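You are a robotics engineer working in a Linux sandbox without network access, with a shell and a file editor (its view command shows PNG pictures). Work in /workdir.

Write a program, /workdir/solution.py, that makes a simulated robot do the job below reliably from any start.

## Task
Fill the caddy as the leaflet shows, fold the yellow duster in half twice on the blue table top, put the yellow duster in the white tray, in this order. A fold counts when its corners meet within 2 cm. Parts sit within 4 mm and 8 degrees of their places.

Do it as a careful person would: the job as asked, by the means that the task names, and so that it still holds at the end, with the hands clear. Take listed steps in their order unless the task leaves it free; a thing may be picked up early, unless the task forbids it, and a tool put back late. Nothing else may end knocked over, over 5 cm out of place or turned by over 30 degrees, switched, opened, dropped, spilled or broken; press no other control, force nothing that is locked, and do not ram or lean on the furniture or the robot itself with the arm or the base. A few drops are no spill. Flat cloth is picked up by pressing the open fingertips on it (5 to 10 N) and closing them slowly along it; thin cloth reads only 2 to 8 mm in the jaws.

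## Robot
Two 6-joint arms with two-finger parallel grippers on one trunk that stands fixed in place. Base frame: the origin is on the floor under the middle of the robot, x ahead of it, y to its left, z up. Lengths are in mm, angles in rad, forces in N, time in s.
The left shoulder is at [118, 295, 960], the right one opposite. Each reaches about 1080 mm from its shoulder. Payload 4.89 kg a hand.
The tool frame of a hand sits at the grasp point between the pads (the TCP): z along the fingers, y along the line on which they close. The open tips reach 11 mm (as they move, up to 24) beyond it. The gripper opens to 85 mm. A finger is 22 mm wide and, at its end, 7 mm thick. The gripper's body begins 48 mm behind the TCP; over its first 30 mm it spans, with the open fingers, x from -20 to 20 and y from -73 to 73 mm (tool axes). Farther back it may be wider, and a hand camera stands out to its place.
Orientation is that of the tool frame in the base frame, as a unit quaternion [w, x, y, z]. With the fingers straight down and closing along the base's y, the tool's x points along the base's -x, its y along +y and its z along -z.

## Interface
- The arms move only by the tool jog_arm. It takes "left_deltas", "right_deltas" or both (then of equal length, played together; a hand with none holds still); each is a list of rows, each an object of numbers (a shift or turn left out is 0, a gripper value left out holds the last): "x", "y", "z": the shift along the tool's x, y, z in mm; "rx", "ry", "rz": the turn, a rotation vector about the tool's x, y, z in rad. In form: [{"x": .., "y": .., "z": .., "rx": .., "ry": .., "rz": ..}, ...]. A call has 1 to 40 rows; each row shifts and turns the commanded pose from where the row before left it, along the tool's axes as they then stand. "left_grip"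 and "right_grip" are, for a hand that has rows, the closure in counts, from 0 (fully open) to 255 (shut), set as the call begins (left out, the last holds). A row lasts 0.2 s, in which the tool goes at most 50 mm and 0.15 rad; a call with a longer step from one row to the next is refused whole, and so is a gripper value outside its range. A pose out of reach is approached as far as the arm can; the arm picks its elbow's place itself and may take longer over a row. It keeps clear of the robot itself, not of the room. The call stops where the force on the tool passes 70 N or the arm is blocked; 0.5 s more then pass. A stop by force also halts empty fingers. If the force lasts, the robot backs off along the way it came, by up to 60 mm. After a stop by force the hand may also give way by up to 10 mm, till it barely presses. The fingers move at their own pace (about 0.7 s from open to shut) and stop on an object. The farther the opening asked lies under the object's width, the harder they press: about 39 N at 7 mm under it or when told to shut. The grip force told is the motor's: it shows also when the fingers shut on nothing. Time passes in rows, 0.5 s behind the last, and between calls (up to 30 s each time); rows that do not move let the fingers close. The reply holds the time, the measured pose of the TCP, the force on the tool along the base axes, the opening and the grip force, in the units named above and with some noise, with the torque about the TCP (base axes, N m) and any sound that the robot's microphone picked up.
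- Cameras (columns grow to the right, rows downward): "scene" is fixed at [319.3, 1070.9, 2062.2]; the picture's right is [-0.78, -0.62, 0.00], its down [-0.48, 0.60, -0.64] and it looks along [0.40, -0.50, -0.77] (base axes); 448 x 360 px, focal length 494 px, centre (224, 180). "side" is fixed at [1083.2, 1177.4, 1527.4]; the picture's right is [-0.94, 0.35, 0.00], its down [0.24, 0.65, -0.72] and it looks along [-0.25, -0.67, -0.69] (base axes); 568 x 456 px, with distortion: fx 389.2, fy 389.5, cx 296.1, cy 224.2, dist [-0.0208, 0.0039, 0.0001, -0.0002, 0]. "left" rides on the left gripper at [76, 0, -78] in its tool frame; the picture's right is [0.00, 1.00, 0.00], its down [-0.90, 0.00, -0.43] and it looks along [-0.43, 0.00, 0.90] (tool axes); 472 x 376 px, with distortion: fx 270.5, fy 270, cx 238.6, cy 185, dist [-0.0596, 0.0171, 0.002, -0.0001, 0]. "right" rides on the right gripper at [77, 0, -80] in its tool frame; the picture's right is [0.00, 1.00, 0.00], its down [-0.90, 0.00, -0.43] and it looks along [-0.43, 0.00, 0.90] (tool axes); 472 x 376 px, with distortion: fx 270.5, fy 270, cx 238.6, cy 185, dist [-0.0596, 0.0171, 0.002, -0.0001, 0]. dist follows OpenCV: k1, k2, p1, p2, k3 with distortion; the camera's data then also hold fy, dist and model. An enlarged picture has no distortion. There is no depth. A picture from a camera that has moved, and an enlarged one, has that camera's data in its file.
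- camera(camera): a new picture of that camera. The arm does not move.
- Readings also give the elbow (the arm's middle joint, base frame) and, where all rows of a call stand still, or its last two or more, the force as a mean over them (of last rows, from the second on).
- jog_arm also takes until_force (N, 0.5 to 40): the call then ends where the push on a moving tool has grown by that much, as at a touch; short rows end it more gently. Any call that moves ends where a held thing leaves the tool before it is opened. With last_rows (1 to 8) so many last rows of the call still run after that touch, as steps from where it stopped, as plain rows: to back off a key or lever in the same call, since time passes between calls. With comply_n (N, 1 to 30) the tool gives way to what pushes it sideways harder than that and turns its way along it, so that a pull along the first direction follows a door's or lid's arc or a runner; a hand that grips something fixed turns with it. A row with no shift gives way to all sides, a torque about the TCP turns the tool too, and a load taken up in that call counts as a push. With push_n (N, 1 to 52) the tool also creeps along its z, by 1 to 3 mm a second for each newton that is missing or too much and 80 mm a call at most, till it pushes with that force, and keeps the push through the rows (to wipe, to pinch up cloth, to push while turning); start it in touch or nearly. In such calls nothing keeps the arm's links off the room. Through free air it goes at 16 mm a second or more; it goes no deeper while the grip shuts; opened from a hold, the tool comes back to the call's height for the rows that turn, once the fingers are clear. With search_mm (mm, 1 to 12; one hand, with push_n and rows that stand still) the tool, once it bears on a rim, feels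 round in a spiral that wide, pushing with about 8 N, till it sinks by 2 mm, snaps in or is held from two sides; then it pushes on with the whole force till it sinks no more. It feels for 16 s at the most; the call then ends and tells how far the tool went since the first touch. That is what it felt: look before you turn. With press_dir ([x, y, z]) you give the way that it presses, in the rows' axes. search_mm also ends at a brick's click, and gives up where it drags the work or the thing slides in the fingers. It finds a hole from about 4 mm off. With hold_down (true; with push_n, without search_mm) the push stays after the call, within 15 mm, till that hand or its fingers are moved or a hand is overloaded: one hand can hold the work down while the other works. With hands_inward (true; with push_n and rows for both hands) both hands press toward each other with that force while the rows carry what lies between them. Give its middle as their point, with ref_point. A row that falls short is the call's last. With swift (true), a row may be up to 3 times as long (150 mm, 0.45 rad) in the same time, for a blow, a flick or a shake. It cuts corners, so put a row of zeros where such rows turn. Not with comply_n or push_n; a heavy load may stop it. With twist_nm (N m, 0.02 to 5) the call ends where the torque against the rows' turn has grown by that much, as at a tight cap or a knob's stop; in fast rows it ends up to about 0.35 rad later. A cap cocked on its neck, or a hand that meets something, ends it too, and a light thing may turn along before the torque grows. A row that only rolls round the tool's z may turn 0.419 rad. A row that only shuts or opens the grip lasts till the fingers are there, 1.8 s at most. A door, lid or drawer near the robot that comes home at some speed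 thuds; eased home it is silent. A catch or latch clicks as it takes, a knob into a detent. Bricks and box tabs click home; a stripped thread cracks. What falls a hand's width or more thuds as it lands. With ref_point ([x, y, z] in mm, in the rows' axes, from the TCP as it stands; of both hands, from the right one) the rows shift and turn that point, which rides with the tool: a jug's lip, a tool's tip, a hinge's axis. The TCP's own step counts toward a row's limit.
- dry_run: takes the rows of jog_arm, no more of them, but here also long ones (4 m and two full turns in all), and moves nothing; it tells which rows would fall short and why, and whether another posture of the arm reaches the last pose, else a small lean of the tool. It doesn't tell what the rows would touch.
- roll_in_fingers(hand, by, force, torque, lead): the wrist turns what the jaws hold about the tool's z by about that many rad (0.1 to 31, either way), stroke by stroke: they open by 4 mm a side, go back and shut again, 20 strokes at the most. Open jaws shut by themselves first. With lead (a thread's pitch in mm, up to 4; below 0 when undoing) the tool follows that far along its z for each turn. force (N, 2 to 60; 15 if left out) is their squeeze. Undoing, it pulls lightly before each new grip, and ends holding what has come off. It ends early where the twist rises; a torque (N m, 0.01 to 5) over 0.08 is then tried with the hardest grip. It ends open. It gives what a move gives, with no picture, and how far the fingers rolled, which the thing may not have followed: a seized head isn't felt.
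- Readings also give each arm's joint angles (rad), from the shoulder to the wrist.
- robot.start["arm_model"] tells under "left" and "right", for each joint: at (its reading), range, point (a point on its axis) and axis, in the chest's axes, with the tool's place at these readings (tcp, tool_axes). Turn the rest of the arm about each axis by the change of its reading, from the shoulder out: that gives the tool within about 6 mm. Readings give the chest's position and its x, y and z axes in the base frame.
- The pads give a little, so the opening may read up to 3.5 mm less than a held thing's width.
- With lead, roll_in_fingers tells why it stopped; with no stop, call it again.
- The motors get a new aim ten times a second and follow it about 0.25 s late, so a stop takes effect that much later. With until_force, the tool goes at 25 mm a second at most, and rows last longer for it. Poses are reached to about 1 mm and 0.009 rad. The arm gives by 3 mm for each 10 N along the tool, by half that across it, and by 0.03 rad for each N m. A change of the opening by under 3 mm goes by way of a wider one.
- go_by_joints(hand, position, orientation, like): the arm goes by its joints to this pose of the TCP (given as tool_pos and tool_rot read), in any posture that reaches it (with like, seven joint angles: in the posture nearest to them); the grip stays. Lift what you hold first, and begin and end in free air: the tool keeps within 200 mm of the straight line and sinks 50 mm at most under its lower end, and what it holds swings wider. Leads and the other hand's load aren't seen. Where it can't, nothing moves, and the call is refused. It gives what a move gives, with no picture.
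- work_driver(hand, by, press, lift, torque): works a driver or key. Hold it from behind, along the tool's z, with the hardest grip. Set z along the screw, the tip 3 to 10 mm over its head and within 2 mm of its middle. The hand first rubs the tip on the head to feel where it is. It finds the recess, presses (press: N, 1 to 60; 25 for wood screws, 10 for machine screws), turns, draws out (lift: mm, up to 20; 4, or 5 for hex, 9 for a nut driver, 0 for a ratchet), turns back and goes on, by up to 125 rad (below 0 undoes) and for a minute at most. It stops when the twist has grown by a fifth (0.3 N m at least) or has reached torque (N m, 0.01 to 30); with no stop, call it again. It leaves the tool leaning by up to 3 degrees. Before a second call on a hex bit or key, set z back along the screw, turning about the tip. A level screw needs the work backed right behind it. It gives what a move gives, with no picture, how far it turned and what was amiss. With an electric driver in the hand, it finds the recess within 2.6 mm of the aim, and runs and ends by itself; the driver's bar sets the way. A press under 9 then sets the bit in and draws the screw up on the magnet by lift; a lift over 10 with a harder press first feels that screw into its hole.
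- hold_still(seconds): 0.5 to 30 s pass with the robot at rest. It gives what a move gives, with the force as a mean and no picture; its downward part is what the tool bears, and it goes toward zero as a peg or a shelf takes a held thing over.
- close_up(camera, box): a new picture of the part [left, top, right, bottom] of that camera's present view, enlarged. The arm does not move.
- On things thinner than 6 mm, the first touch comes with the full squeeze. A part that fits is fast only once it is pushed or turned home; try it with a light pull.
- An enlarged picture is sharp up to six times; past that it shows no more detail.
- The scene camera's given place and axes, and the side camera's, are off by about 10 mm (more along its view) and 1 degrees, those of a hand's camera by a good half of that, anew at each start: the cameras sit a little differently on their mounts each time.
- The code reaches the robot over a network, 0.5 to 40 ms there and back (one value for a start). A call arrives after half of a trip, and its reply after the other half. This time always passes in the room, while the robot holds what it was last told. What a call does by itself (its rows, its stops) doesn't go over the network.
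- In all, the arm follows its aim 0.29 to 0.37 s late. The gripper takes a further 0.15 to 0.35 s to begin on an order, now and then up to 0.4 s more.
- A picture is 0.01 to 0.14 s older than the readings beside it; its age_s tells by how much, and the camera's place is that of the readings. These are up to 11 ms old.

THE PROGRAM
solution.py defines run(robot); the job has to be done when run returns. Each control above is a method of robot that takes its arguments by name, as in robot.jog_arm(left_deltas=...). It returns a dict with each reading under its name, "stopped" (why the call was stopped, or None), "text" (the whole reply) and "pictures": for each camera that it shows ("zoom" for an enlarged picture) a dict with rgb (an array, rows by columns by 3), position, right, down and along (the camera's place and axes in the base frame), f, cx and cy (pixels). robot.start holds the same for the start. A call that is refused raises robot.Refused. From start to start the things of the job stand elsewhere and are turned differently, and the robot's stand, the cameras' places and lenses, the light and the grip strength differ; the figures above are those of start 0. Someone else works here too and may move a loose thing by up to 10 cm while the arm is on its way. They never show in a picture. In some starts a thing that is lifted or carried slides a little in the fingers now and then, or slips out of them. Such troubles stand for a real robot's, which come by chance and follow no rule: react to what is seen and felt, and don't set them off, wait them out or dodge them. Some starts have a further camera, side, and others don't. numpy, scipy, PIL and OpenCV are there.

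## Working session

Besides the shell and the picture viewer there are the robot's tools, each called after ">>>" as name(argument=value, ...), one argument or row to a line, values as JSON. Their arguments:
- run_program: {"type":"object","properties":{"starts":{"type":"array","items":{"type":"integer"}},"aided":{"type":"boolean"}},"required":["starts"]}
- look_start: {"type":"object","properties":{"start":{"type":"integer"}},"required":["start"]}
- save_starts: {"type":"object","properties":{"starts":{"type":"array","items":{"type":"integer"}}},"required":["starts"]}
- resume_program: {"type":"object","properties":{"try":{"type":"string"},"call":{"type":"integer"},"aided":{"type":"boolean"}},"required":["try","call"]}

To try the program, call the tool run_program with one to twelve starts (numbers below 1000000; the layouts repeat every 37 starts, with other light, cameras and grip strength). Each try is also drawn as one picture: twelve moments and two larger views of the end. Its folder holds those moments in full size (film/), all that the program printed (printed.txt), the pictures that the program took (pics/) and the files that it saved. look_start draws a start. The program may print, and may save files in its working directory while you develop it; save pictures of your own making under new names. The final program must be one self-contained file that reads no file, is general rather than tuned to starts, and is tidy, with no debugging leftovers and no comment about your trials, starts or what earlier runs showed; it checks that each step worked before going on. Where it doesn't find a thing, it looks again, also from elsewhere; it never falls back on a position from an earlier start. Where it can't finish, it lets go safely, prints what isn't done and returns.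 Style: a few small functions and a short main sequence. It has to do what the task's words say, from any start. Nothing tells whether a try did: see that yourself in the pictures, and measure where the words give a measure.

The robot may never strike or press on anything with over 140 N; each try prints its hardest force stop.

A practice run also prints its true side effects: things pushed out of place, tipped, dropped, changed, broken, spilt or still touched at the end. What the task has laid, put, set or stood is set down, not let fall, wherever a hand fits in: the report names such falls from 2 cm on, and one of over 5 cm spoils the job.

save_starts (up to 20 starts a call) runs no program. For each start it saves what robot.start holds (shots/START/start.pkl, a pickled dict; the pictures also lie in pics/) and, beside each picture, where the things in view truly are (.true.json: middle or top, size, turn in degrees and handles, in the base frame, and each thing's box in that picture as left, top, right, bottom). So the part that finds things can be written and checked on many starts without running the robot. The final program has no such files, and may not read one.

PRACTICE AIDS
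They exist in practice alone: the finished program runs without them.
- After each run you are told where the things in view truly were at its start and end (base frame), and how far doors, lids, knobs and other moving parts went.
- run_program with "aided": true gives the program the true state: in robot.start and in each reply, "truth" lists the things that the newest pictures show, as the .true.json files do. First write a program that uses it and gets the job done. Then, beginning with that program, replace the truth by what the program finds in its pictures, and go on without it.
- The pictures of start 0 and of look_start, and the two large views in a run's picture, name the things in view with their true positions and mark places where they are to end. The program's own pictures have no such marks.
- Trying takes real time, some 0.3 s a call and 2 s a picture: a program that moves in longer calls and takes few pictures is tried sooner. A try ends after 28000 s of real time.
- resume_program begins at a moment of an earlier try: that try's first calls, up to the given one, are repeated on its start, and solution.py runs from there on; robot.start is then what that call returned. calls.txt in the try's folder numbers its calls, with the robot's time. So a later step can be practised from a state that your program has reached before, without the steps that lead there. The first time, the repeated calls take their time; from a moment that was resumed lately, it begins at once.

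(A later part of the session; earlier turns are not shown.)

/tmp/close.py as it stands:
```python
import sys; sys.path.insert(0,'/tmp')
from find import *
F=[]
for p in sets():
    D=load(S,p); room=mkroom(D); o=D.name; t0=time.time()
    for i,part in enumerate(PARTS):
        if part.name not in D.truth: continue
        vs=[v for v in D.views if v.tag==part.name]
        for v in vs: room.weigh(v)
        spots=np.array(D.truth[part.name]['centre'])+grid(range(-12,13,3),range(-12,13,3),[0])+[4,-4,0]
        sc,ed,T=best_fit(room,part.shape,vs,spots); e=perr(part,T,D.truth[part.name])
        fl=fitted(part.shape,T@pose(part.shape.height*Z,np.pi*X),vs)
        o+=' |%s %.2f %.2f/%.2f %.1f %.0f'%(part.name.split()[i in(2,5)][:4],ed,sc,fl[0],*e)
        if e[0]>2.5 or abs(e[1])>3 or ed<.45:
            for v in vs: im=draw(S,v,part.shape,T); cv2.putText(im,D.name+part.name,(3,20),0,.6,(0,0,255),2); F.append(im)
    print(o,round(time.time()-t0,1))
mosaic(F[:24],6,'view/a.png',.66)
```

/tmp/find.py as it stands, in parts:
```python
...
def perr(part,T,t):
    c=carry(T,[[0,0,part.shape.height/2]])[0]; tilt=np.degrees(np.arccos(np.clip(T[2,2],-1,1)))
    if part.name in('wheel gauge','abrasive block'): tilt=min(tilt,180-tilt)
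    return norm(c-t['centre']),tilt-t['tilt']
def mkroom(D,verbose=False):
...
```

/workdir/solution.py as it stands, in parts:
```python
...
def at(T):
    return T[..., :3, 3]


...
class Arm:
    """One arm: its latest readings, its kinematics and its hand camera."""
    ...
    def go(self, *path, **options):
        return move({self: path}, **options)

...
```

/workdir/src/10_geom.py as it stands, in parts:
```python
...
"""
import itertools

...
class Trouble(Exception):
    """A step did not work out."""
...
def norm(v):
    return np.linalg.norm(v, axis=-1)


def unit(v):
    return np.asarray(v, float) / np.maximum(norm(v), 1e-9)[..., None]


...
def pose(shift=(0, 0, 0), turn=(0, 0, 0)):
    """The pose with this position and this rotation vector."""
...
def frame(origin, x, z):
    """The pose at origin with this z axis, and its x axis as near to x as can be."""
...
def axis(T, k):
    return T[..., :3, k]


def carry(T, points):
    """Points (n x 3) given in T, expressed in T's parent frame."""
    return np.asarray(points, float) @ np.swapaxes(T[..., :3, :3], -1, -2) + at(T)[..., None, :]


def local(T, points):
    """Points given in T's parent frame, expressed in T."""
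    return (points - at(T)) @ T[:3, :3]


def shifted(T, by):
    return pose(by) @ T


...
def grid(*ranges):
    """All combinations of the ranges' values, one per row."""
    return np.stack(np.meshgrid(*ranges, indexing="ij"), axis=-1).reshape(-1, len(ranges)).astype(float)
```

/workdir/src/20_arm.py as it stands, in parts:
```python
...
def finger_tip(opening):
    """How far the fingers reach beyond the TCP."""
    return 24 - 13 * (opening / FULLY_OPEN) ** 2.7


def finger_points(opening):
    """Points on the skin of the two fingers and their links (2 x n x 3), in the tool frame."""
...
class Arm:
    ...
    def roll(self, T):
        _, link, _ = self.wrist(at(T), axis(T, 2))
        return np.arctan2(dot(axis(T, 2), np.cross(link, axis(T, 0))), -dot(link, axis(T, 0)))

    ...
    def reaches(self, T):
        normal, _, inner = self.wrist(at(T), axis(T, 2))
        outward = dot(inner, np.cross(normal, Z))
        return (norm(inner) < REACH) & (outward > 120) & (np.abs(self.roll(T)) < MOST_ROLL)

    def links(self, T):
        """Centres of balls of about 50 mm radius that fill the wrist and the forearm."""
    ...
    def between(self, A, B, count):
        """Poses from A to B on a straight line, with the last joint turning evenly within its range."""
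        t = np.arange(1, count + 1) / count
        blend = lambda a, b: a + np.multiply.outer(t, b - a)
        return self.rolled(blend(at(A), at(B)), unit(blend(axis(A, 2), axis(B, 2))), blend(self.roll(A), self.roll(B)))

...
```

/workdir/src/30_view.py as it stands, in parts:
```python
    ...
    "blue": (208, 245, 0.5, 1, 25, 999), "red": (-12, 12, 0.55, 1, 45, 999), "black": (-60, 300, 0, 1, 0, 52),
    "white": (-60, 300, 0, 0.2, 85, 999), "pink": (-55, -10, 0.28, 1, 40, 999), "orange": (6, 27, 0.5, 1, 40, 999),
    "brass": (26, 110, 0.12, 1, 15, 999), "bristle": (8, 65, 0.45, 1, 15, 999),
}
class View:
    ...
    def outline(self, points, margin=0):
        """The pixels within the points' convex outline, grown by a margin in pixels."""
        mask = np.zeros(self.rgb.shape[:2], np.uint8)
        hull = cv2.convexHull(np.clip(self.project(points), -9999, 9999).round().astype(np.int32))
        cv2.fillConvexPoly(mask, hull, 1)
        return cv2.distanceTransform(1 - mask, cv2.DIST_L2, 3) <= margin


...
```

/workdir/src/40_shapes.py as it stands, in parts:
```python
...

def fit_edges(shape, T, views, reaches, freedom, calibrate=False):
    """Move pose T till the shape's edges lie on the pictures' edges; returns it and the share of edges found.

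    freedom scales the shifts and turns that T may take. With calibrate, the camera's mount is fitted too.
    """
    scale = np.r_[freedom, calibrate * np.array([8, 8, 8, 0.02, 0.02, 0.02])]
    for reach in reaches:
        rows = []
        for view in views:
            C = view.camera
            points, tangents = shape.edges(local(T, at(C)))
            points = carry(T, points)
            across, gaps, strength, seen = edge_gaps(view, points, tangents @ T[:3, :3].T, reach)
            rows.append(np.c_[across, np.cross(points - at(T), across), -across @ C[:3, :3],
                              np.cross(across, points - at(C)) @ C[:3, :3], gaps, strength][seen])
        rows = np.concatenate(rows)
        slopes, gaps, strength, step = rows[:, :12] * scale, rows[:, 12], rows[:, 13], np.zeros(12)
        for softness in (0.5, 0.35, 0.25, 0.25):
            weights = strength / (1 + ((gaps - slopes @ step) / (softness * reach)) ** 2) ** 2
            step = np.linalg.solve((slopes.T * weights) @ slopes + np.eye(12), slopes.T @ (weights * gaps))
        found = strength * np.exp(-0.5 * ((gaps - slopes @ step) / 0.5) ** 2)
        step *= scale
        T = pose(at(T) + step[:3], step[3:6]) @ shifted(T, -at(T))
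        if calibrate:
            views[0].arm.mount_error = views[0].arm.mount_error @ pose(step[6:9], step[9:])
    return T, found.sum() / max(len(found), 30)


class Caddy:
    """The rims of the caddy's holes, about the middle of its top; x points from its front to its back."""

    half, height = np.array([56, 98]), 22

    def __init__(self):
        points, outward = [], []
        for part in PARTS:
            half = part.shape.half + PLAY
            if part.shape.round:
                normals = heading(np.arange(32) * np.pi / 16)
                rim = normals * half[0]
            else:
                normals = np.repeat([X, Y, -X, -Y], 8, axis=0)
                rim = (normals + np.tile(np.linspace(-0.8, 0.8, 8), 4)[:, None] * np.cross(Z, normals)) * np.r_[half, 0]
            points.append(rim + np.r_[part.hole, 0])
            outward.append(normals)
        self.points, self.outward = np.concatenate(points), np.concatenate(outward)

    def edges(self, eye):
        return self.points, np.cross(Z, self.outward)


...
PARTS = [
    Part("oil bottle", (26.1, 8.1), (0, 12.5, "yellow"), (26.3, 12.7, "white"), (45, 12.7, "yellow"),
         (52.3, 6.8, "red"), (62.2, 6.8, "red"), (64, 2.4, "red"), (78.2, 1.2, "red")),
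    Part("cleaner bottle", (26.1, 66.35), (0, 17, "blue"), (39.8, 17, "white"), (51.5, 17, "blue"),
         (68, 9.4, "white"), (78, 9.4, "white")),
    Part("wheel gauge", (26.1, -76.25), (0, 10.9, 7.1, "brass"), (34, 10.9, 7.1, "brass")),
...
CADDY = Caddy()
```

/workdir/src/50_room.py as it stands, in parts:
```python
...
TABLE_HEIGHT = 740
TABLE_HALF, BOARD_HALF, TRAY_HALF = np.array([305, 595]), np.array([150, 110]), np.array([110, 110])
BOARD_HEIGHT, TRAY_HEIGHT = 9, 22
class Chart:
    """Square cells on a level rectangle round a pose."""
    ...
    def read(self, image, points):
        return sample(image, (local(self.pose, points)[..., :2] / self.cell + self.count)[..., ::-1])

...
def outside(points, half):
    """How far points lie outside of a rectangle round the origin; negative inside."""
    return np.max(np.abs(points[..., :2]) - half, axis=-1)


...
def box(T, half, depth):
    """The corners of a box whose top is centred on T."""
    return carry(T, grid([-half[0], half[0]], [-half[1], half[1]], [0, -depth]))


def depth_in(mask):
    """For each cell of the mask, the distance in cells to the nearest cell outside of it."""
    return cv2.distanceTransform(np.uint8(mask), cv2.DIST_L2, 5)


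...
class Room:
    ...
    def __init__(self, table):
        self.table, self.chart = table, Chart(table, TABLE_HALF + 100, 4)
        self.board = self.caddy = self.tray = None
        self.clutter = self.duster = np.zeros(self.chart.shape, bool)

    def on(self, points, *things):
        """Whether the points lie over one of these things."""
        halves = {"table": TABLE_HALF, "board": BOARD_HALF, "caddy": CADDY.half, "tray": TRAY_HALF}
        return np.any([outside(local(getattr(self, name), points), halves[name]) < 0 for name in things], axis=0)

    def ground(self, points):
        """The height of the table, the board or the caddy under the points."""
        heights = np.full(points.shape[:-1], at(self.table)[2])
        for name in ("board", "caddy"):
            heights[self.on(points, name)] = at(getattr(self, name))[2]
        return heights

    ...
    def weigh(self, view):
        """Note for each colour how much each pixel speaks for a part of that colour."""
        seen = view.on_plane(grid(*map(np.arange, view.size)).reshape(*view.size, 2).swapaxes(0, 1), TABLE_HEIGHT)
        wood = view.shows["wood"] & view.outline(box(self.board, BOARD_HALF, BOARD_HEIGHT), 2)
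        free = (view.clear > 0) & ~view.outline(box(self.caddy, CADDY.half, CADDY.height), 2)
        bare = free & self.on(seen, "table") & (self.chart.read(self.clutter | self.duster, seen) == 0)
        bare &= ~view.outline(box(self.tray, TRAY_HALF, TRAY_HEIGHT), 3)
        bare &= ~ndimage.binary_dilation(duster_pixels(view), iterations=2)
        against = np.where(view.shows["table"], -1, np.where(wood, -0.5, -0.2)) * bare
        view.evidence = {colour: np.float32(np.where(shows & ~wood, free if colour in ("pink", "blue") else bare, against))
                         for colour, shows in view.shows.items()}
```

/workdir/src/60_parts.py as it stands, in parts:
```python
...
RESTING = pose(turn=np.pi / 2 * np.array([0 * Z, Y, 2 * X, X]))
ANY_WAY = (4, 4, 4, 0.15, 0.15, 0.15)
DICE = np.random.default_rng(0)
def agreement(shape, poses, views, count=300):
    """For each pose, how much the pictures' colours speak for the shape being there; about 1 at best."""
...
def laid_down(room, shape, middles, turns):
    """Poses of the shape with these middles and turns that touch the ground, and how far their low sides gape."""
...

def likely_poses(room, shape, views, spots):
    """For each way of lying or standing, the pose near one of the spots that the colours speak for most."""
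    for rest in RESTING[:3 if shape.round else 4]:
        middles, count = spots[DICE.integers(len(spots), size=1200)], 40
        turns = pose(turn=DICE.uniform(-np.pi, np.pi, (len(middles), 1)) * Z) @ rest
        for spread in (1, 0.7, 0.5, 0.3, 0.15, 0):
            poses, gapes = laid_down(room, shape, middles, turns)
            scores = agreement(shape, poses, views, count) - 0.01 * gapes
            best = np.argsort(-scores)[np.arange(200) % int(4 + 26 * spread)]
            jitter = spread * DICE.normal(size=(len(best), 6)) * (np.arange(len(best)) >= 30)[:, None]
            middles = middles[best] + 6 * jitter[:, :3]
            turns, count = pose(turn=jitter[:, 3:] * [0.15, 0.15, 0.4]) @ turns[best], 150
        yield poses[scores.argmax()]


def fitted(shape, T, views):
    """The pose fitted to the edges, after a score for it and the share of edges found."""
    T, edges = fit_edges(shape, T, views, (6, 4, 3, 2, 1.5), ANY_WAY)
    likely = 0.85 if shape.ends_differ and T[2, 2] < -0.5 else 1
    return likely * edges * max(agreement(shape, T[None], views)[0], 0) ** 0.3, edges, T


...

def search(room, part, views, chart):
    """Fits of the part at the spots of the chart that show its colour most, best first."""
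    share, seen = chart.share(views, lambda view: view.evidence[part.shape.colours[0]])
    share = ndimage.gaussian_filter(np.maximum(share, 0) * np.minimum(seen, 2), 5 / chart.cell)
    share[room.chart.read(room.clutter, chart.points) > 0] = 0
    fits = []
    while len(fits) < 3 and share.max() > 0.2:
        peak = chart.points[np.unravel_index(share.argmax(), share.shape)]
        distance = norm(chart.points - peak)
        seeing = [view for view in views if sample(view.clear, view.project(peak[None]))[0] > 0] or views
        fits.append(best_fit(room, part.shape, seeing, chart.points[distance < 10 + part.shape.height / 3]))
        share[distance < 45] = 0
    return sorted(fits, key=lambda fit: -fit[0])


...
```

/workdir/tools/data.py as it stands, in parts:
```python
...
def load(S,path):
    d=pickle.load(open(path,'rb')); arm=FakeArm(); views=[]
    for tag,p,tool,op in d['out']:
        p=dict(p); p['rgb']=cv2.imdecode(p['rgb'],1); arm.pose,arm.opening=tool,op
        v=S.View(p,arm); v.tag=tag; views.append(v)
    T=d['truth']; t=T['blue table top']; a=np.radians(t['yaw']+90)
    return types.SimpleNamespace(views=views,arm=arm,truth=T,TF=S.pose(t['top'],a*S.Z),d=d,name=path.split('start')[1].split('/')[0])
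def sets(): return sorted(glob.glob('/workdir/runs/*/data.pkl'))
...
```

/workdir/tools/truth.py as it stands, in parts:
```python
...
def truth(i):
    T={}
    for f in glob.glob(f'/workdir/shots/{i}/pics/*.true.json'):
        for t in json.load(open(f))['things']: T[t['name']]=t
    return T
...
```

View /workdir/view/a.png

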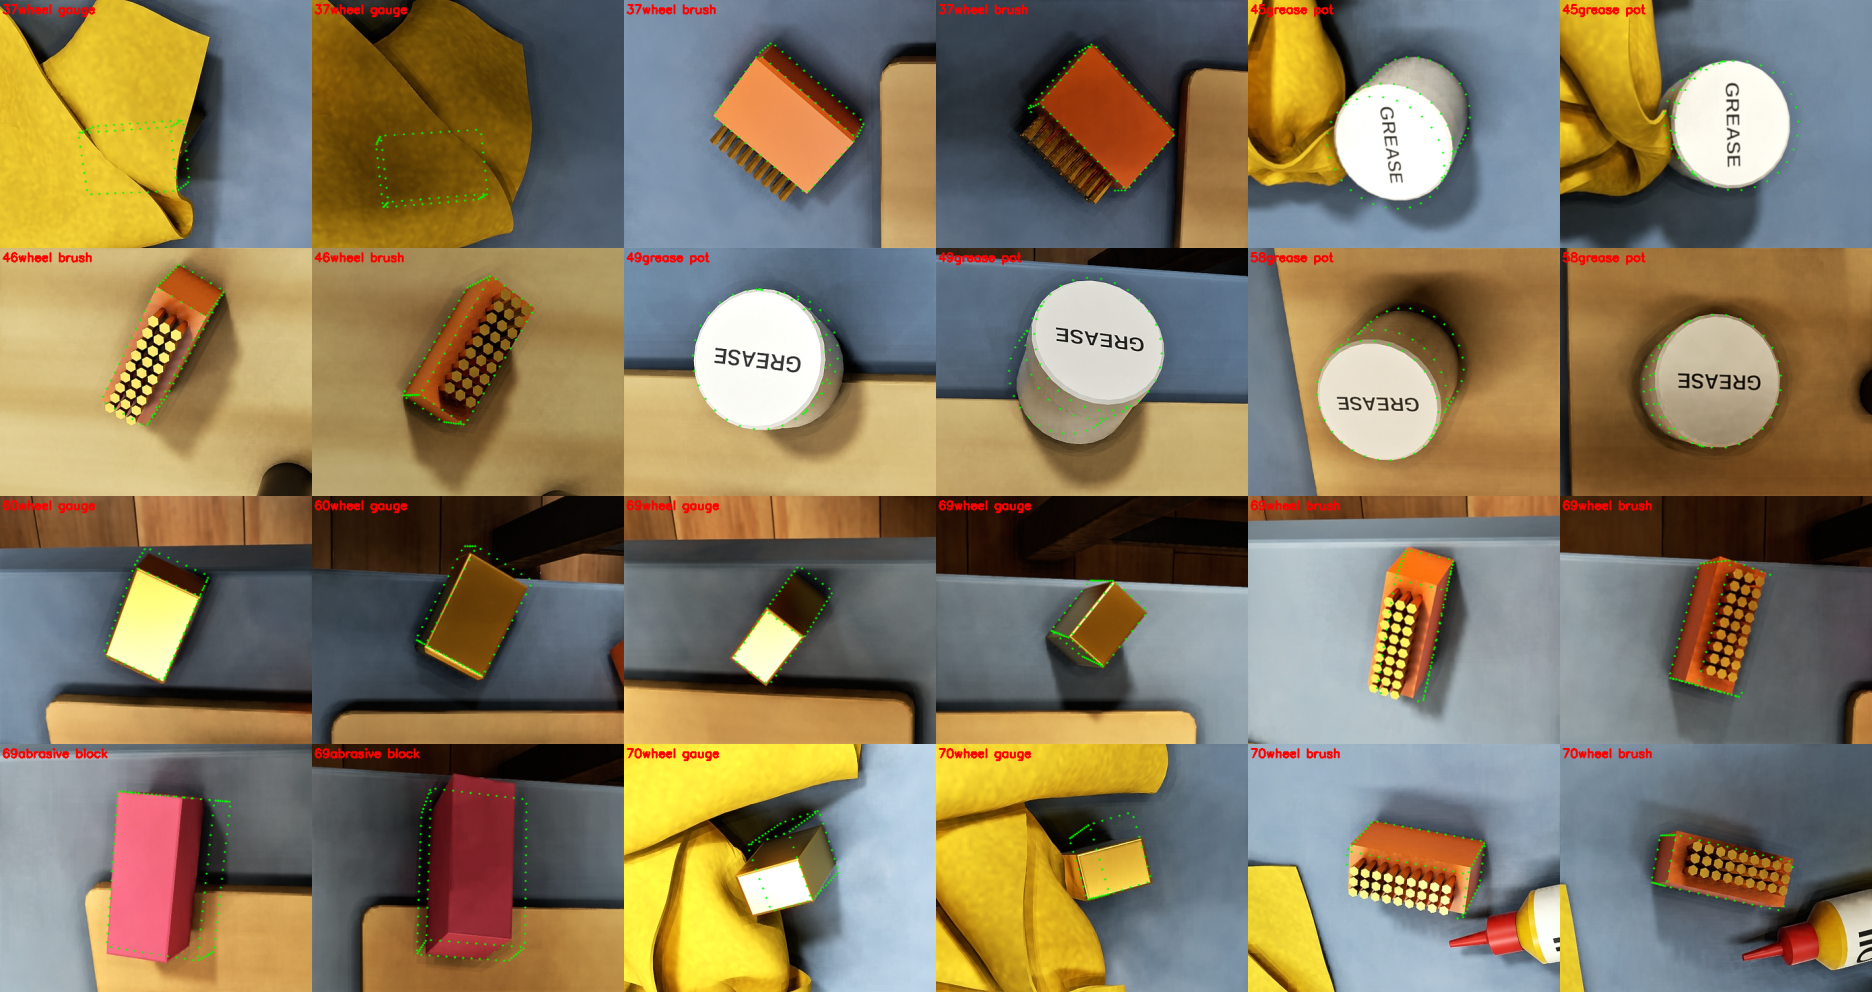

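```bash
cd /workdir && python3 - <<'E'
s=open('src/60_parts.py').read()
a=s.index('def fitted'); b=s.index('def search')
s=s[:a]+'''def fitted(room, shape, T, views):
    """The pose fitted to the edges, after a score for it and the share of edges found."""
    T, edges = fit_edges(shape, T, views, (6, 4, 3, 2, 1.5), ANY_WAY)
    points = carry(T, np.r_[shape.corners, shape.skin[:200]])
    afloat = np.min(points[:, 2] - room.ground(points))
    likely = (0.6 + 0.4 * np.exp(-(afloat / 4) ** 2)) * (0.85 if shape.ends_differ and T[2, 2] < -0.5 else 1)
    return likely * edges * max(agreement(shape, T[None], views)[0], 0) ** 0.2, edges, T


def best_fit(room, shape, views, poses, retries):
    """The best fit of the shape from these poses, and from shaken and reversed copies of the best so far."""
    best = max((fitted(room, shape, T, views) for T in poses), key=lambda fit: fit[0])
    for k in range(retries):
        turn = pose(turn=DICE.normal(size=3) * 0.15) @ shifted(best[2], -at(best[2])) @ pose(turn=np.pi * X * (k % 4 == 0))
        middle = carry(best[2], [Z * shape.height / 2]) + DICE.normal(size=3) * 2.5
        best = max(best, fitted(room, shape, laid_down(room, shape, middle, turn)[0][0], views), key=lambda fit: fit[0])
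    return best


'''+s[b:]
s=s.replace("fits.append(best_fit(room, part.shape, seeing, chart.points[distance < 10 + part.shape.height / 3]))","poses = likely_poses(room, part.shape, seeing, chart.points[distance < 10 + part.shape.height / 3])\n        fits.append(best_fit(room, part.shape, seeing, poses, 2))")
open('src/60_parts.py','w').write(s)
s=open('src/30_view.py').read()
s=s.replace('"pink": (-55, -10,','"pink": (-55, -4,')
open('src/30_view.py','w').write(s)
s=open('/tmp/close.py').read()
s=s.replace("best_fit(room,part.shape,vs,spots)","best_fit(room,part.shape,vs,likely_poses(room,part.shape,vs,spots),16)").replace("fl=fitted(","fl=fitted(room,").replace("%.2f %.2f/%.2f %.1f","%.2f %.1f").replace("ed,sc,fl[0],","ed,")
open('/tmp/close.py','w').write(s)
E
python3 /tmp/close.py
```

```text
37 |oil 0.88 1.5 0 |clea 0.59 2.9 3 |gaug 0.39 16.6 89 |grap 0.77 0.9 0 |grea 0.78 1.1 1 |brus 0.82 0.4 -3 |abra 0.81 0.9 -1 5.9
42 |oil 0.88 0.3 0 |clea 0.77 1.3 0 |gaug 0.67 0.8 0 |grap 0.79 0.7 0 |grea 0.83 0.2 0 |brus 0.86 0.7 0 |abra 0.90 0.4 -1 6.4
43 |oil 0.86 0.9 0 |clea 0.75 0.7 0 |gaug 0.77 0.8 -0 |grap 0.78 0.1 0 |grea 0.81 0.3 0 |brus 0.88 0.4 0 |abra 0.94 1.1 1 6.5
45 |oil 0.83 1.0 0 |clea 0.75 1.4 0 |gaug 0.73 1.1 1 |grap 0.73 0.7 0 |grea 0.77 0.6 0 |brus 0.88 1.2 0 |abra 0.90 1.2 -1 5.1
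46 |oil 0.81 0.5 -0 |clea 0.76 0.5 0 |gaug 0.75 0.7 1 |grap 0.80 0.5 0 |grea 0.84 0.2 0 |brus 0.81 0.4 0 |abra 0.90 0.6 1 6.2
49 |oil 0.88 0.3 0 |clea 0.78 1.0 0 |gaug 0.73 0.4 0 |grap 0.79 0.8 0 |grea 0.79 1.0 -1 |brus 0.76 1.5 1 |abra 0.85 0.8 -2 5.6
54 |oil 0.72 0.4 -2 |clea 0.74 0.7 0 |gaug 0.73 0.5 0 |grap 0.77 0.5 0 |grea 0.81 0.5 0 |brus 0.82 0.4 0 |abra 0.90 0.5 1 5.9
58 |oil 0.75 0.7 0 |clea 0.73 1.0 0 |gaug 0.68 1.1 0 |grap 0.77 1.0 0 |grea 0.71 0.7 1 |brus 0.88 1.1 -2 |abra 0.87 0.7 1 6.0
60 |oil 0.80 1.2 0 |clea 0.66 1.1 1 |gaug 0.70 2.4 -5 |grap 0.76 1.2 0 |grea 0.85 1.3 1 |brus 0.89 1.9 -0 |abra 0.84 1.1 1 5.0
63 |oil 0.74 1.6 0 |clea 0.69 0.9 0 |gaug 0.71 0.8 0 |grap 0.65 0.9 0 |grea 0.69 1.0 1 |brus 0.80 0.7 1 |abra 0.77 1.4 -0 6.4
69 |oil 0.81 1.0 0 |clea 0.73 0.9 0 |gaug 0.74 0.9 0 |grap 0.78 0.7 0 |grea 0.78 0.9 1 |brus 0.78 1.2 1 |abra 0.84 0.9 -0 6.4
70 |oil 0.79 0.7 -0 |clea 0.76 1.0 0 |gaug 0.41 9.2 88 |grap 0.83 0.9 0 |grea 0.91 0.7 -1 |brus 0.83 1.1 0 |abra 0.93 1.1 0 5.7
```

View /workdir/view/a.png

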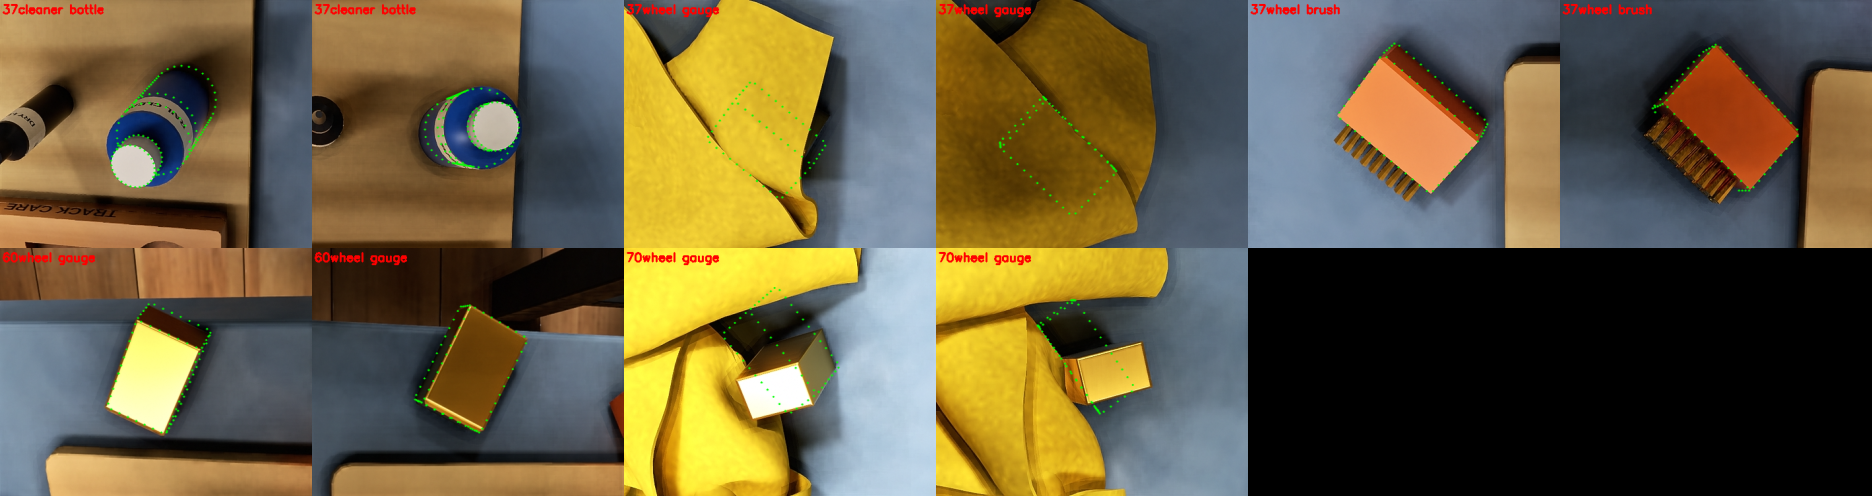

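```bash
cd /workdir && python3 - <<'E'
s=open('src/60_parts.py').read()
a=s.index('def fitted'); b=s.index('def search')
s=s[:a]+'''def squared(shape, T):
    """The nearest pose in which the shape stands or lies flat, about the same middle."""
    up = T[2, :3].copy()
    flat = up * [1, 1, 0] if shape.round and abs(up[2]) < 0.7 else up * (np.abs(up) == np.abs(up).max())
    return T @ pose(Z * shape.height / 2, np.cross(unit(flat), up)) @ pose(-Z * shape.height / 2)


def fitted(room, shape, T, views, flat=False):
    """The pose fitted to the edges, after a score for it and the share of edges found."""
    T, edges = fit_edges(shape, squared(shape, T) if flat else T, views, (6, 4, 3, 2, 1.5), FLAT if flat else ANY_WAY)
    points = carry(T, np.r_[shape.corners, shape.skin[:200]])
    afloat = np.min(points[:, 2] - room.ground(points))
    likely = (0.6 + 0.4 * np.exp(-(afloat / 4) ** 2)) * (0.85 if shape.ends_differ and T[2, 2] < -0.5 else 1)
    return likely * (1.07 if flat else 1) * edges * max(agreement(shape, T[None], views)[0], 0) ** 0.2, edges, T


def best_fit(room, shape, views, poses, retries):
    """The best fit of the shape from these poses, and from shaken and reversed copies of the best so far."""
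    best = max((fitted(room, shape, T, views, flat) for T in poses for flat in (False, True)), key=lambda fit: fit[0])
    for k in range(retries):
        turn = pose(turn=DICE.normal(size=3) * 0.15) @ shifted(best[2], -at(best[2])) @ pose(turn=np.pi * X * (k % 5 == 0))
        middle = carry(best[2], [Z * shape.height / 2]) + DICE.normal(size=3) * 2.5
        fit = fitted(room, shape, laid_down(room, shape, middle, turn)[0][0], views, k % 2)
        best = max(best, fit, key=lambda fit: fit[0])
    return best


'''+s[b:]
s=s.replace("ANY_WAY = (4, 4, 4, 0.15, 0.15, 0.15)","ANY_WAY, FLAT = (4, 4, 4, 0.15, 0.15, 0.15), (4, 4, 4, 0, 0, 0.15)")
s=s.replace("        yield poses[scores.argmax()]\n","        yield scores.max(), poses[scores.argmax()]\n")
s=s.replace("def likely_poses(room, shape, views, spots):\n    \"\"\"For each way of lying or standing, the pose near one of the spots that the colours speak for most.\"\"\"\n","def likely_poses(room, shape, views, spots):\n    \"\"\"For each way of lying or standing, the pose near one of the spots that the colours speak for most.\"\"\"\n")
s=s.replace("        yield scores.max(), poses[scores.argmax()]\n","        yield poses[scores.argmax()]\n")
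open('src/60_parts.py','w').write(s)

s=open('src/50_room.py').read()
s=s.replace('''        wood = view.shows["wood"] & view.outline(box(self.board, BOARD_HALF, BOARD_HEIGHT), 2)
        free = (view.clear > 0) & ~view.outline(box(self.caddy, CADDY.half, CADDY.height), 2)
''','''        caddy = view.outline(box(self.caddy, CADDY.half, CADDY.height), 2)
        wood = view.shows["wood"] & (caddy | view.outline(box(self.board, BOARD_HALF, BOARD_HEIGHT), 2))
        free = (view.clear > 0) & ~(caddy & (view.rgb[..., 1] < 0.72 * view.rgb[..., 0]) & view.shows["brown"])
''').replace(' & (view.rgb[..., 1] < 0.72 * view.rgb[..., 0])','')
s=s.replace("reshape(*view.size, 2).swapaxes(0, 1), TABLE_HEIGHT)","reshape(*view.size, 2).swapaxes(0, 1), at(self.table)[2])")
open('src/50_room.py','w').write(s)
s=open('src/30_view.py').read()
s=s.replace('"bristle": (8, 65, 0.45, 1, 15, 999),','"bristle": (8, 65, 0.45, 1, 15, 999), "brown": (0, 34, 0.2, 1, 0, 999),')
open('src/30_view.py','w').write(s)

s=open('src/40_shapes.py').read()
s=s.replace("def fit_edges(shape, T, views, reaches, freedom, calibrate=False):","def fit_edges(shape, T, views, reaches, freedom, calibrate=False, above=0):")
s=s.replace("With calibrate, the camera's mount is fitted too.\n","With calibrate, the camera's mount is fitted too.\n    Edges count only above the given height.\n")
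s=s.replace("gaps, strength][seen])","gaps, strength][seen & (points[:, 2] > above)])")
open('src/40_shapes.py','w').write(s)
E
cat > src/70_plan.py <<'E'


# ---------------------------------------------------------------- keeping clear, and choosing a grasp

HOVER = 70

# Room beside the part for each finger, room to keep round the fingers, and the cost of making do with that
BERTHS = ((8, 6, 0), (5.5, 3.5, 1.5), (13, 3.5, 2), (4, 2, 4))


class Skyline:
    """How high the table is built up at each spot, with these parts on it."""

    def __init__(self, room, parts):
        self.chart, self.base, self.grown = room.fine, at(room.table)[2], {}
        piles = [np.minimum(2.5 * room.chart.cell * depth_in(mask) + foot * mask, top)
                 for mask, foot, top in ((room.clutter, 20, 290), (room.duster, 5, 65))]
        points = self.chart.points
        self.heights = np.float32(np.max([room.chart.read(np.maximum(*piles), points), room.ground(points) - self.base,
                                          TRAY_HEIGHT * room.on(points, "tray")], axis=0))
        for part in parts:
            if part.pose is not None:
                self.add(part.shape, part.pose)

    def add(self, shape, T):
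        points = carry(T, np.r_[shape.skin, shape.edge_table[0]])
        cells = np.round(local(self.chart.pose, points)[:, :2] / self.chart.cell + self.chart.count).astype(int)
        np.maximum.at(self.heights, tuple(np.clip(cells, 0, 2 * self.chart.count).T), points[:, 2] - self.base)

    def top(self, points, margin):
        """The height of the highest thing within the margin round each point."""
        if margin not in self.grown:
            size = 2 * round(margin / self.chart.cell) + 1
            kind = cv2.MORPH_ELLIPSE if margin < 20 else cv2.MORPH_RECT
            self.grown[margin] = cv2.dilate(self.heights, cv2.getStructuringElement(kind, (size, size)))
        return self.base + self.chart.read(self.grown[margin], points)

    def gap(self, points, margin):
        return np.min(points[..., 2] - self.top(points, margin), axis=-1)

    def hand_gap(self, arm, poses, opening, margin):
        """For each pose, how far the arm could sink before it touches something."""
        return np.min([self.gap(carry(poses, finger_points(opening).reshape(-1, 3)), margin),
                       self.gap(carry(poses, HAND_BODY), 14) - 6, self.gap(arm.links(poses), 50) - 55], axis=0)


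def travel(arm, sky, goal, load=None, opening=None, speed=200):
    """Go up as far as is needed to pass over everything, then across, then down to the goal."""
    start = arm.pose
    lowest = max(at(start)[2], at(goal)[2], 0 if load is not None else sky.base + 135)
    for height in lowest + np.arange(0, 300, 12):
        up, over = (shifted(T, (height - at(T)[2]) * Z) for T in (start, goal))
        path = np.r_[[up], arm.between(up, over, 40)]
        gap = sky.hand_gap(arm, path, max(arm.opening, opening or 0), 12).min()
        if gap > 12 and (load is None or sky.gap(carry(path, load), 12).min() > 12):
            return arm.go(up, over, goal, speed=speed, opening=opening)
    raise Trouble("there is no free way")


def symmetries(shape):
    """The poses that lay the shape on itself."""
    turns = pose(turn=np.outer(np.arange(0, 6.2, np.pi / (12 if shape.round else 1)), Z))
    return turns if shape.ends_differ else np.r_[turns, turns @ pose(shape.height * Z, np.pi * X)]


def grasps(shape):
    """For each pair of sides: the width, tool poses in the shape's frame that hold it there, and their costs."""
    widest = shape.rings[:, :2].max(axis=0)
    top = shape.rings[shape.rings[:, 0] > 0.9 * widest[0], 2].max()
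    pad = grid(np.linspace(-10, 10, 5), [0], -np.arange(2, 35, 4))
    for side in range(1 if shape.round else 2):
        width, span, along = 2 * widest[1 - side], 3 if shape.round else widest[side], (X, Y)[side]
        offsets = [0] if span < 15 else [0, -0.5 * span, 0.5 * span]
        pitch, offset, height = grid(np.arange(-12, 12) * np.pi / 12, offsets, np.arange(top - 5, 0, -2.5 - top / 20)).T[..., None]
        fingers = np.sin(pitch) * along - np.cos(pitch) * Z
        tips = frame(offset * along + height * Z + 6 * np.abs(np.sin(pitch)) * fingers, np.cross(np.cross(Z, along), fingers), fingers)
        touch = carry(tips, pad)
        count = np.sum((np.abs(touch @ along) < span) & (touch[..., 2] > 0) & (touch[..., 2] < top), axis=1) * (3 if shape.round else 1)
        poses = tips @ pose(-finger_tip(width) * Z)
        yield width, poses[count > 3], (25 / np.maximum(count, 1) + 0.04 * np.abs(offset[:, 0]))[count > 3]


def stance_costs(arm, sky, poses, width):
    """What it costs to have the hand at these poses round a part, and how wide to open it there."""
    costs, openings = np.full(poses.shape[:-2], np.inf), np.zeros(poses.shape[:-2])
    untried = (poses[..., 2, 2] < -0.55) & arm.reaches(poses) & arm.reaches(shifted(poses, HOVER * Z))
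    untried[untried] = sky.hand_gap(arm, poses[untried], width + 8, 0) > -8
    for room_for_finger, margin, cost in BERTHS:
        opening, fits = width + 2 * room_for_finger, untried.copy()
        fits[untried] = np.minimum(*(sky.hand_gap(arm, poses[untried], w, margin) for w in (opening, opening + 2))) > 1.5
        costs[fits], openings[fits], untried = cost, opening, untried & ~fits
    return costs + 5 * (1 + poses[..., 2, 2]) + 0.25 * np.abs(arm.roll(poses)), openings


def plan_transfer(arm, room, part, goal):
    """The best way to take the part from where it is to the goal in one grasp, or None."""
    others = [other for other in PARTS if other is not part]
    start = frame(at(part.pose), Z, axis(part.pose, 2)) if part.shape.round and part.pose[2, 2] < 0.98 else part.pose
    ends, skies, best = [T @ symmetries(part.shape) for T in (start, goal)], [], None
    for T in (start, goal):
        skies.append(Skyline(room, others))
        skies[-1].add(part.shape, T)
    for width, holds, costs in grasps(part.shape):
        picking, pick_openings = stance_costs(arm, skies[0], ends[0][:, None] @ holds, width)
        holds, costs, picking, pick_openings = (a[..., np.isfinite(picking).any(axis=0)] if a.ndim < 3 else a[np.isfinite(picking).any(axis=0)] for a in (holds, costs, picking, pick_openings))
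        placing, place_openings = stance_costs(arm, skies[1], ends[1][:, None] @ holds, width)
        total = costs + picking.min(axis=0) + placing.min(axis=0)
        if total.size and total.min() < (best.cost if best else np.inf):
            k = total.argmin()
            i, j = picking[:, k].argmin(), placing[:, k].argmin()
            best = SimpleNamespace(cost=total[k], width=width, hold=holds[k], start=ends[0][i], goal=ends[1][j],
                                   pick_opening=pick_openings[i, k], place_opening=place_openings[j, k])
    return best


def free_spots(room, part):
    """Bare, flat spots well away from everything else, the nearest to the part first."""
    sky = Skyline(room, [other for other in PARTS if other is not part])
    spots = Chart(room.table, TABLE_HALF - 70, 15).points.reshape(-1, 3)
    spots[:, 2] = room.ground(spots)
    rim = np.abs(outside(local(room.board, spots), BOARD_HALF))
    spots = spots[(sky.top(spots, 50) < spots[:, 2] + 10) & (rim > 40) & ~room.on(spots, "caddy")]
    return spots[np.argsort(norm(spots - at(part.pose)))]
E
sed -i 's/^import itertools$/from types import SimpleNamespace/' src/10_geom.py
python3 - <<'E'
s=open('/workdir/src/50_room.py').read()
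s=s.replace("self.table, self.chart = table, Chart(table, TABLE_HALF + 100, 4)","self.table, self.chart, self.fine = table, Chart(table, TABLE_HALF + 100, 4), Chart(table, TABLE_HALF + 100, 1.2)")
open('/workdir/src/50_room.py','w').write(s)
s=open('/workdir/src/40_shapes.py').read()
s=s.replace("half, height = np.array([56, 98]), 22","half, height, depth = np.array([56, 98]), 22, 16")
open('/workdir/src/40_shapes.py','w').write(s)
E
cat > /tmp/plan.py <<'E'
import sys; sys.path.insert(0,'/tmp')
from find import *
for p in sets():
    D=load(S,p); room=mkroom(D); o=D.name; t0=time.time()
    st=dict(D.d['start']); st['pictures']={D.d['arm']:D.d['lens']}; arm=Arm(types.SimpleNamespace(start=st),D.d['arm'],st)
    for i,part in enumerate(PARTS):
        part.pose=None
        if part.name not in D.truth: continue
        vs=[v for v in D.views if v.tag==part.name]
        for v in vs: room.weigh(v)
        spots=np.array(D.truth[part.name]['centre'])+grid(range(-12,13,3),range(-12,13,3),[0])+[4,-4,0]
        sc,ed,T=best_fit(room,part.shape,vs,likely_poses(room,part.shape,vs,spots),10); e=perr(part,T,D.truth[part.name])
        if ed>.55: part.pose=T
        if e[0]>2 or abs(e[1])>3 or ed<.55: o+=' [%s %.2f %.1f %.0f]'%(part.name,ed,*e)
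    t0=time.time()
    for i,part in enumerate(PARTS):
        goal=room.caddy@pose(np.r_[part.hole,-CADDY.depth])
        if part.pose is not None:
            pl=plan_transfer(arm,room,part,goal); o+=' |%s%s '%(part.name.split()[i in(2,5)][:4],'*'*(D.truth[part.name]['tilt']>3))
            if pl is None:
                pl=plan_transfer(arm,room,part,pose(free_spots(room,part)[0])); o+='via '
            o+='%.1f %d/%d'%(pl.cost,np.degrees(np.arccos(-(pl.start@pl.hold)[2,2])),np.degrees(np.arccos(-(pl.goal@pl.hold)[2,2]))) if pl else 'NONE'
        part.pose=goal
    print(o,round(time.time()-t0,1))
E
python3 /tmp/plan.py
```

```text
37 [wheel gauge 0.28 10.9 19] |oil 1.2 0/0 |clea 1.5 0/0 |grap 1.4 0/0 |grea 2.0 15/15 |brus* via NONE |abra* via 5.5 45/45 10.3
42 |oil 1.5 14/15 |clea 1.4 15/15 |gaug 1.8 0/0 |grap 1.3 0/0 |grea 2.1 15/15 |brus 3.7 14/15 |abra* 4.6 14/0 11.3
43 |oil 1.2 0/0 |clea 1.4 15/15 |gaug* via NONE |grap 1.3 0/0 |grea 2.0 15/15 |brus 4.5 0/0 |abra 4.4 0/0 10.1
45 |oil 1.6 15/14 |clea 1.4 15/14 |gaug 1.7 0/0 |grap 1.3 0/0 |grea 2.2 14/14 |brus 3.7 15/14 |abra* 6.1 20/0 6.6
46 |oil* via NONE |clea 1.4 14/15 |gaug 1.7 0/0 |grap 1.3 0/0 |grea 2.0 15/15 |brus 4.1 15/15 |abra 4.5 0/0 7.5
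49 |oil 1.2 0/0 |clea 1.4 15/15 |gaug 1.7 0/0 |grap 1.3 0/0 |grea* 2.3 11/15 |brus 3.9 15/15 |abra* via NONE 8.2
54 |oil* 4.9 44/45 |clea 1.4 14/15 |gaug 3.4 0/0 |grap 1.3 0/0 |grea 2.0 14/15 |brus* 4.1 8/15 |abra 4.6 0/0 8.5
58 |oil 1.2 0/0 |clea 1.4 0/0 |gaug 1.5 0/0 |grap 1.4 0/0 |grea 2.1 15/15 |brus* via NONE |abra 4.5 0/0 10.4
60 [wheel gauge 0.61 2.2 -0] |oil 1.2 0/0 |clea* via NONE |gaug* via NONE |grap 1.4 0/0 |grea 2.0 14/15 |brus* 3.8 7/15 |abra 4.6 0/0 14.1
63 |oil 1.2 0/0 |clea 1.5 0/0 |gaug 1.4 0/0 |grap 1.4 0/0 |grea 2.0 15/15 |brus 4.2 15/15 |abra* via 6.1 45/45 8.4
69 |oil 1.2 0/0 |clea 1.5 15/15 |gaug 1.5 0/0 |grap 1.4 0/0 |grea 3.7 15/15 |brus 3.9 15/15 |abra* 4.5 2/15 9.3
70 [wheel gauge 0.37 1.7 0] |oil* via NONE |clea 1.5 14/15 |grap 1.4 0/0 |grea* 2.2 7/15 |brus 4.2 0/0 |abra 4.4 0/0 8.2
```

```bash
cd /workdir && python3 - <<'E'
s=open('src/70_plan.py').read()
a=s.index('def grasps'); b=s.index('def free_spots')
s=s[:a]+'''def grasps(shape):
    """For each pair of sides: the width, tool poses in the shape's frame that hold it there, and their costs."""
    widest = shape.rings[:, :2].max(axis=0)
    top = shape.rings[shape.rings[:, 0] > 0.9 * widest[0], 2].max()
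    pad = grid(np.linspace(-10, 10, 7), [0], -np.arange(1.5, 35, 3))
    for side in range(1 if shape.round else 2):
        width, span, along = 2 * widest[1 - side], 3.3 if shape.round else widest[side], (X, Y)[side]
        offsets = np.arange(-4, 5) * (max(span, 10) / 4)
        pitch, offset, height = grid(np.arange(-12, 12) * np.pi / 12, offsets, np.arange(top, 0, -1.5 - top / 25)).T[..., None]
        fingers = np.sin(pitch) * along - np.cos(pitch) * Z
        tips = frame(offset * along + height * Z, np.cross(np.cross(Z, along), fingers), fingers)
        touch = carry(tips, pad)
        touching = (np.abs(touch @ along) < span) & (touch[..., 2] > 0) & (touch[..., 2] < top)
        count = np.maximum(touching.sum(axis=1), 1)
        centre = np.sum(touch * touching[..., None], axis=1) / count[:, None]
        lopsided = np.abs(touching @ pad[:, 0]) / count + np.abs(centre @ along) / 2
        costs = (8 if shape.round else 20) / count + 0.12 * lopsided + 0.02 * np.abs(centre[:, 2] - top / 2)
        yield width, (tips @ pose(-finger_tip(width) * Z))[count > 4], costs[count > 4]


def posture_costs(arm, sky, poses, width):
    """What it costs the arm to take these poses; infinite where it plainly cannot."""
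    costs = np.full(poses.shape[:-2], np.inf)
    steep = poses[..., 2, 2] < -0.48
    T = poses[steep]
    tips = grid([-11, 11], [-width / 2 - 9, width / 2 + 9], [finger_tip(width)])
    can = arm.reaches(T) & arm.reaches(shifted(T, HOVER * Z)) & (sky.gap(carry(T, tips), 0) > 1)
    costs[steep] = np.where(can, 3 * np.arccos(np.minimum(-T[:, 2, 2], 1)) ** 1.5 + 0.25 * np.abs(arm.roll(T)), np.inf)
    return costs


def berth_costs(arm, sky, poses, costs, width):
    """The costs with that of a tight spot added, and how wide to open the hand at each pose."""
    untried, openings, extra = np.isfinite(costs), np.zeros(costs.shape), np.full(costs.shape, np.inf)
    for room_for_finger, margin, cost in BERTHS:
        opening, fits = width + 2 * room_for_finger, untried.copy()
        fits[untried] = sky.hand_gap(arm, poses[untried], opening, margin) > 1.5
        extra[fits], openings[fits], untried = cost, opening, untried & ~fits
    return costs + extra, openings


def plan_transfer(arm, room, part, goal):
    """The best way to take the part from where it is to the goal in one grasp, or None."""
    start = frame(at(part.pose), Z, axis(part.pose, 2)) if part.shape.round and part.pose[2, 2] < 0.98 else part.pose
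    ends, skies, best = [T @ symmetries(part.shape) for T in (start, goal)], [], None
    for T in (start, goal):
        skies.append(Skyline(room, [other for other in PARTS if other is not part]))
        skies[-1].add(part.shape, T)
    for width, holds, costs in grasps(part.shape):
        postures = [posture_costs(arm, sky, end[:, None] @ holds, width) for sky, end in zip(skies, ends)]
        least = costs + postures[0].min(axis=0) + postures[1].min(axis=0)
        for batch in np.array_split(np.argsort(least), len(least) // 15):
            if least[batch[0]] >= (best.cost - 0.5 if best else np.inf):
                break
            (picking, pick_openings), (placing, place_openings) = (
                berth_costs(arm, sky, end[:, None] @ holds[batch], posture[:, batch], width)
                for sky, end, posture in zip(skies, ends, postures))
            total = costs[batch] + picking.min(axis=0) + placing.min(axis=0)
            k = total.argmin()
            i, j = picking[:, k].argmin(), placing[:, k].argmin()
            if total[k] < (best.cost if best else np.inf):
                best = SimpleNamespace(cost=total[k], width=width, hold=holds[batch[k]], start=ends[0][i], goal=ends[1][j],
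                                       pick_opening=pick_openings[i, k], place_opening=place_openings[j, k])
    return best


'''+s[b:]
open('src/70_plan.py','w').write(s)
E
python3 /tmp/plan.py
```

```text
37 [wheel gauge 0.28 10.9 19] |oil 0.9 0/0 |clea 1.1 0/0 |grap 1.2 0/0 |grea 1.3 0/0 |brus* via 7.7 45/45 |abra* via 5.5 45/45 9.5
42 |oil 1.6 14/15 |clea 1.6 15/15 |gaug 1.2 0/0 |grap 1.0 0/0 |grea 2.2 15/15 |brus 1.7 0/0 |abra* 4.0 14/0 7.2
43 |oil 0.9 0/0 |clea 1.6 15/15 |gaug* 6.6 45/45 |grap 1.0 0/0 |grea 2.1 15/15 |brus 1.9 0/0 |abra 3.5 0/0 7.5
45 |oil 1.6 15/14 |clea 1.6 15/14 |gaug 1.1 0/0 |grap 1.0 0/0 |grea 2.2 14/14 |brus 1.7 0/0 |abra* 4.1 20/0 7.1
46 |oil* 7.9 29/60 |clea 1.0 0/0 |gaug 1.1 0/0 |grap 1.0 0/0 |grea 1.3 0/0 |brus 1.7 0/0 |abra 3.7 0/0 8.3
49 |oil 0.9 0/0 |clea 1.0 0/0 |gaug 1.1 0/0 |grap 1.0 0/0 |grea* 2.4 11/15 |brus 1.9 0/0 |abra* 13.4 45/45 7.9
54 |oil* 5.9 29/60 |clea 1.6 14/15 |gaug 1.8 0/0 |grap 1.0 0/0 |grea 1.3 0/0 |brus* 2.7 23/0 |abra 3.7 0/0 9.6
58 |oil 0.9 0/0 |clea 1.1 0/0 |gaug 0.9 0/0 |grap 1.2 0/0 |grea 1.3 0/0 |brus* via 6.6 45/45 |abra 3.6 0/0 10.8
60 [wheel gauge 0.61 2.2 -0] |oil 0.9 0/0 |clea* 5.6 29/60 |gaug* 7.8 45/45 |grap 1.2 0/0 |grea 1.3 0/0 |brus* 2.5 20/0 |abra 3.8 0/0 10.0
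63 |oil 0.9 0/0 |clea 1.1 0/0 |gaug 0.8 0/0 |grap 1.2 0/0 |grea 1.3 0/0 |brus 1.6 0/0 |abra* 13.0 44/45 9.6
69 |oil 0.9 0/0 |clea 1.1 0/0 |gaug 0.9 0/0 |grap 1.2 0/0 |grea 1.8 0/0 |brus 1.9 0/0 |abra* 3.8 2/15 8.0
70 [wheel gauge 0.37 1.7 0] |oil* 10.8 29/59 |clea 1.1 0/0 |grap 1.2 0/0 |grea* 1.9 15/0 |brus 1.6 0/0 |abra 3.6 0/0 6.8
```

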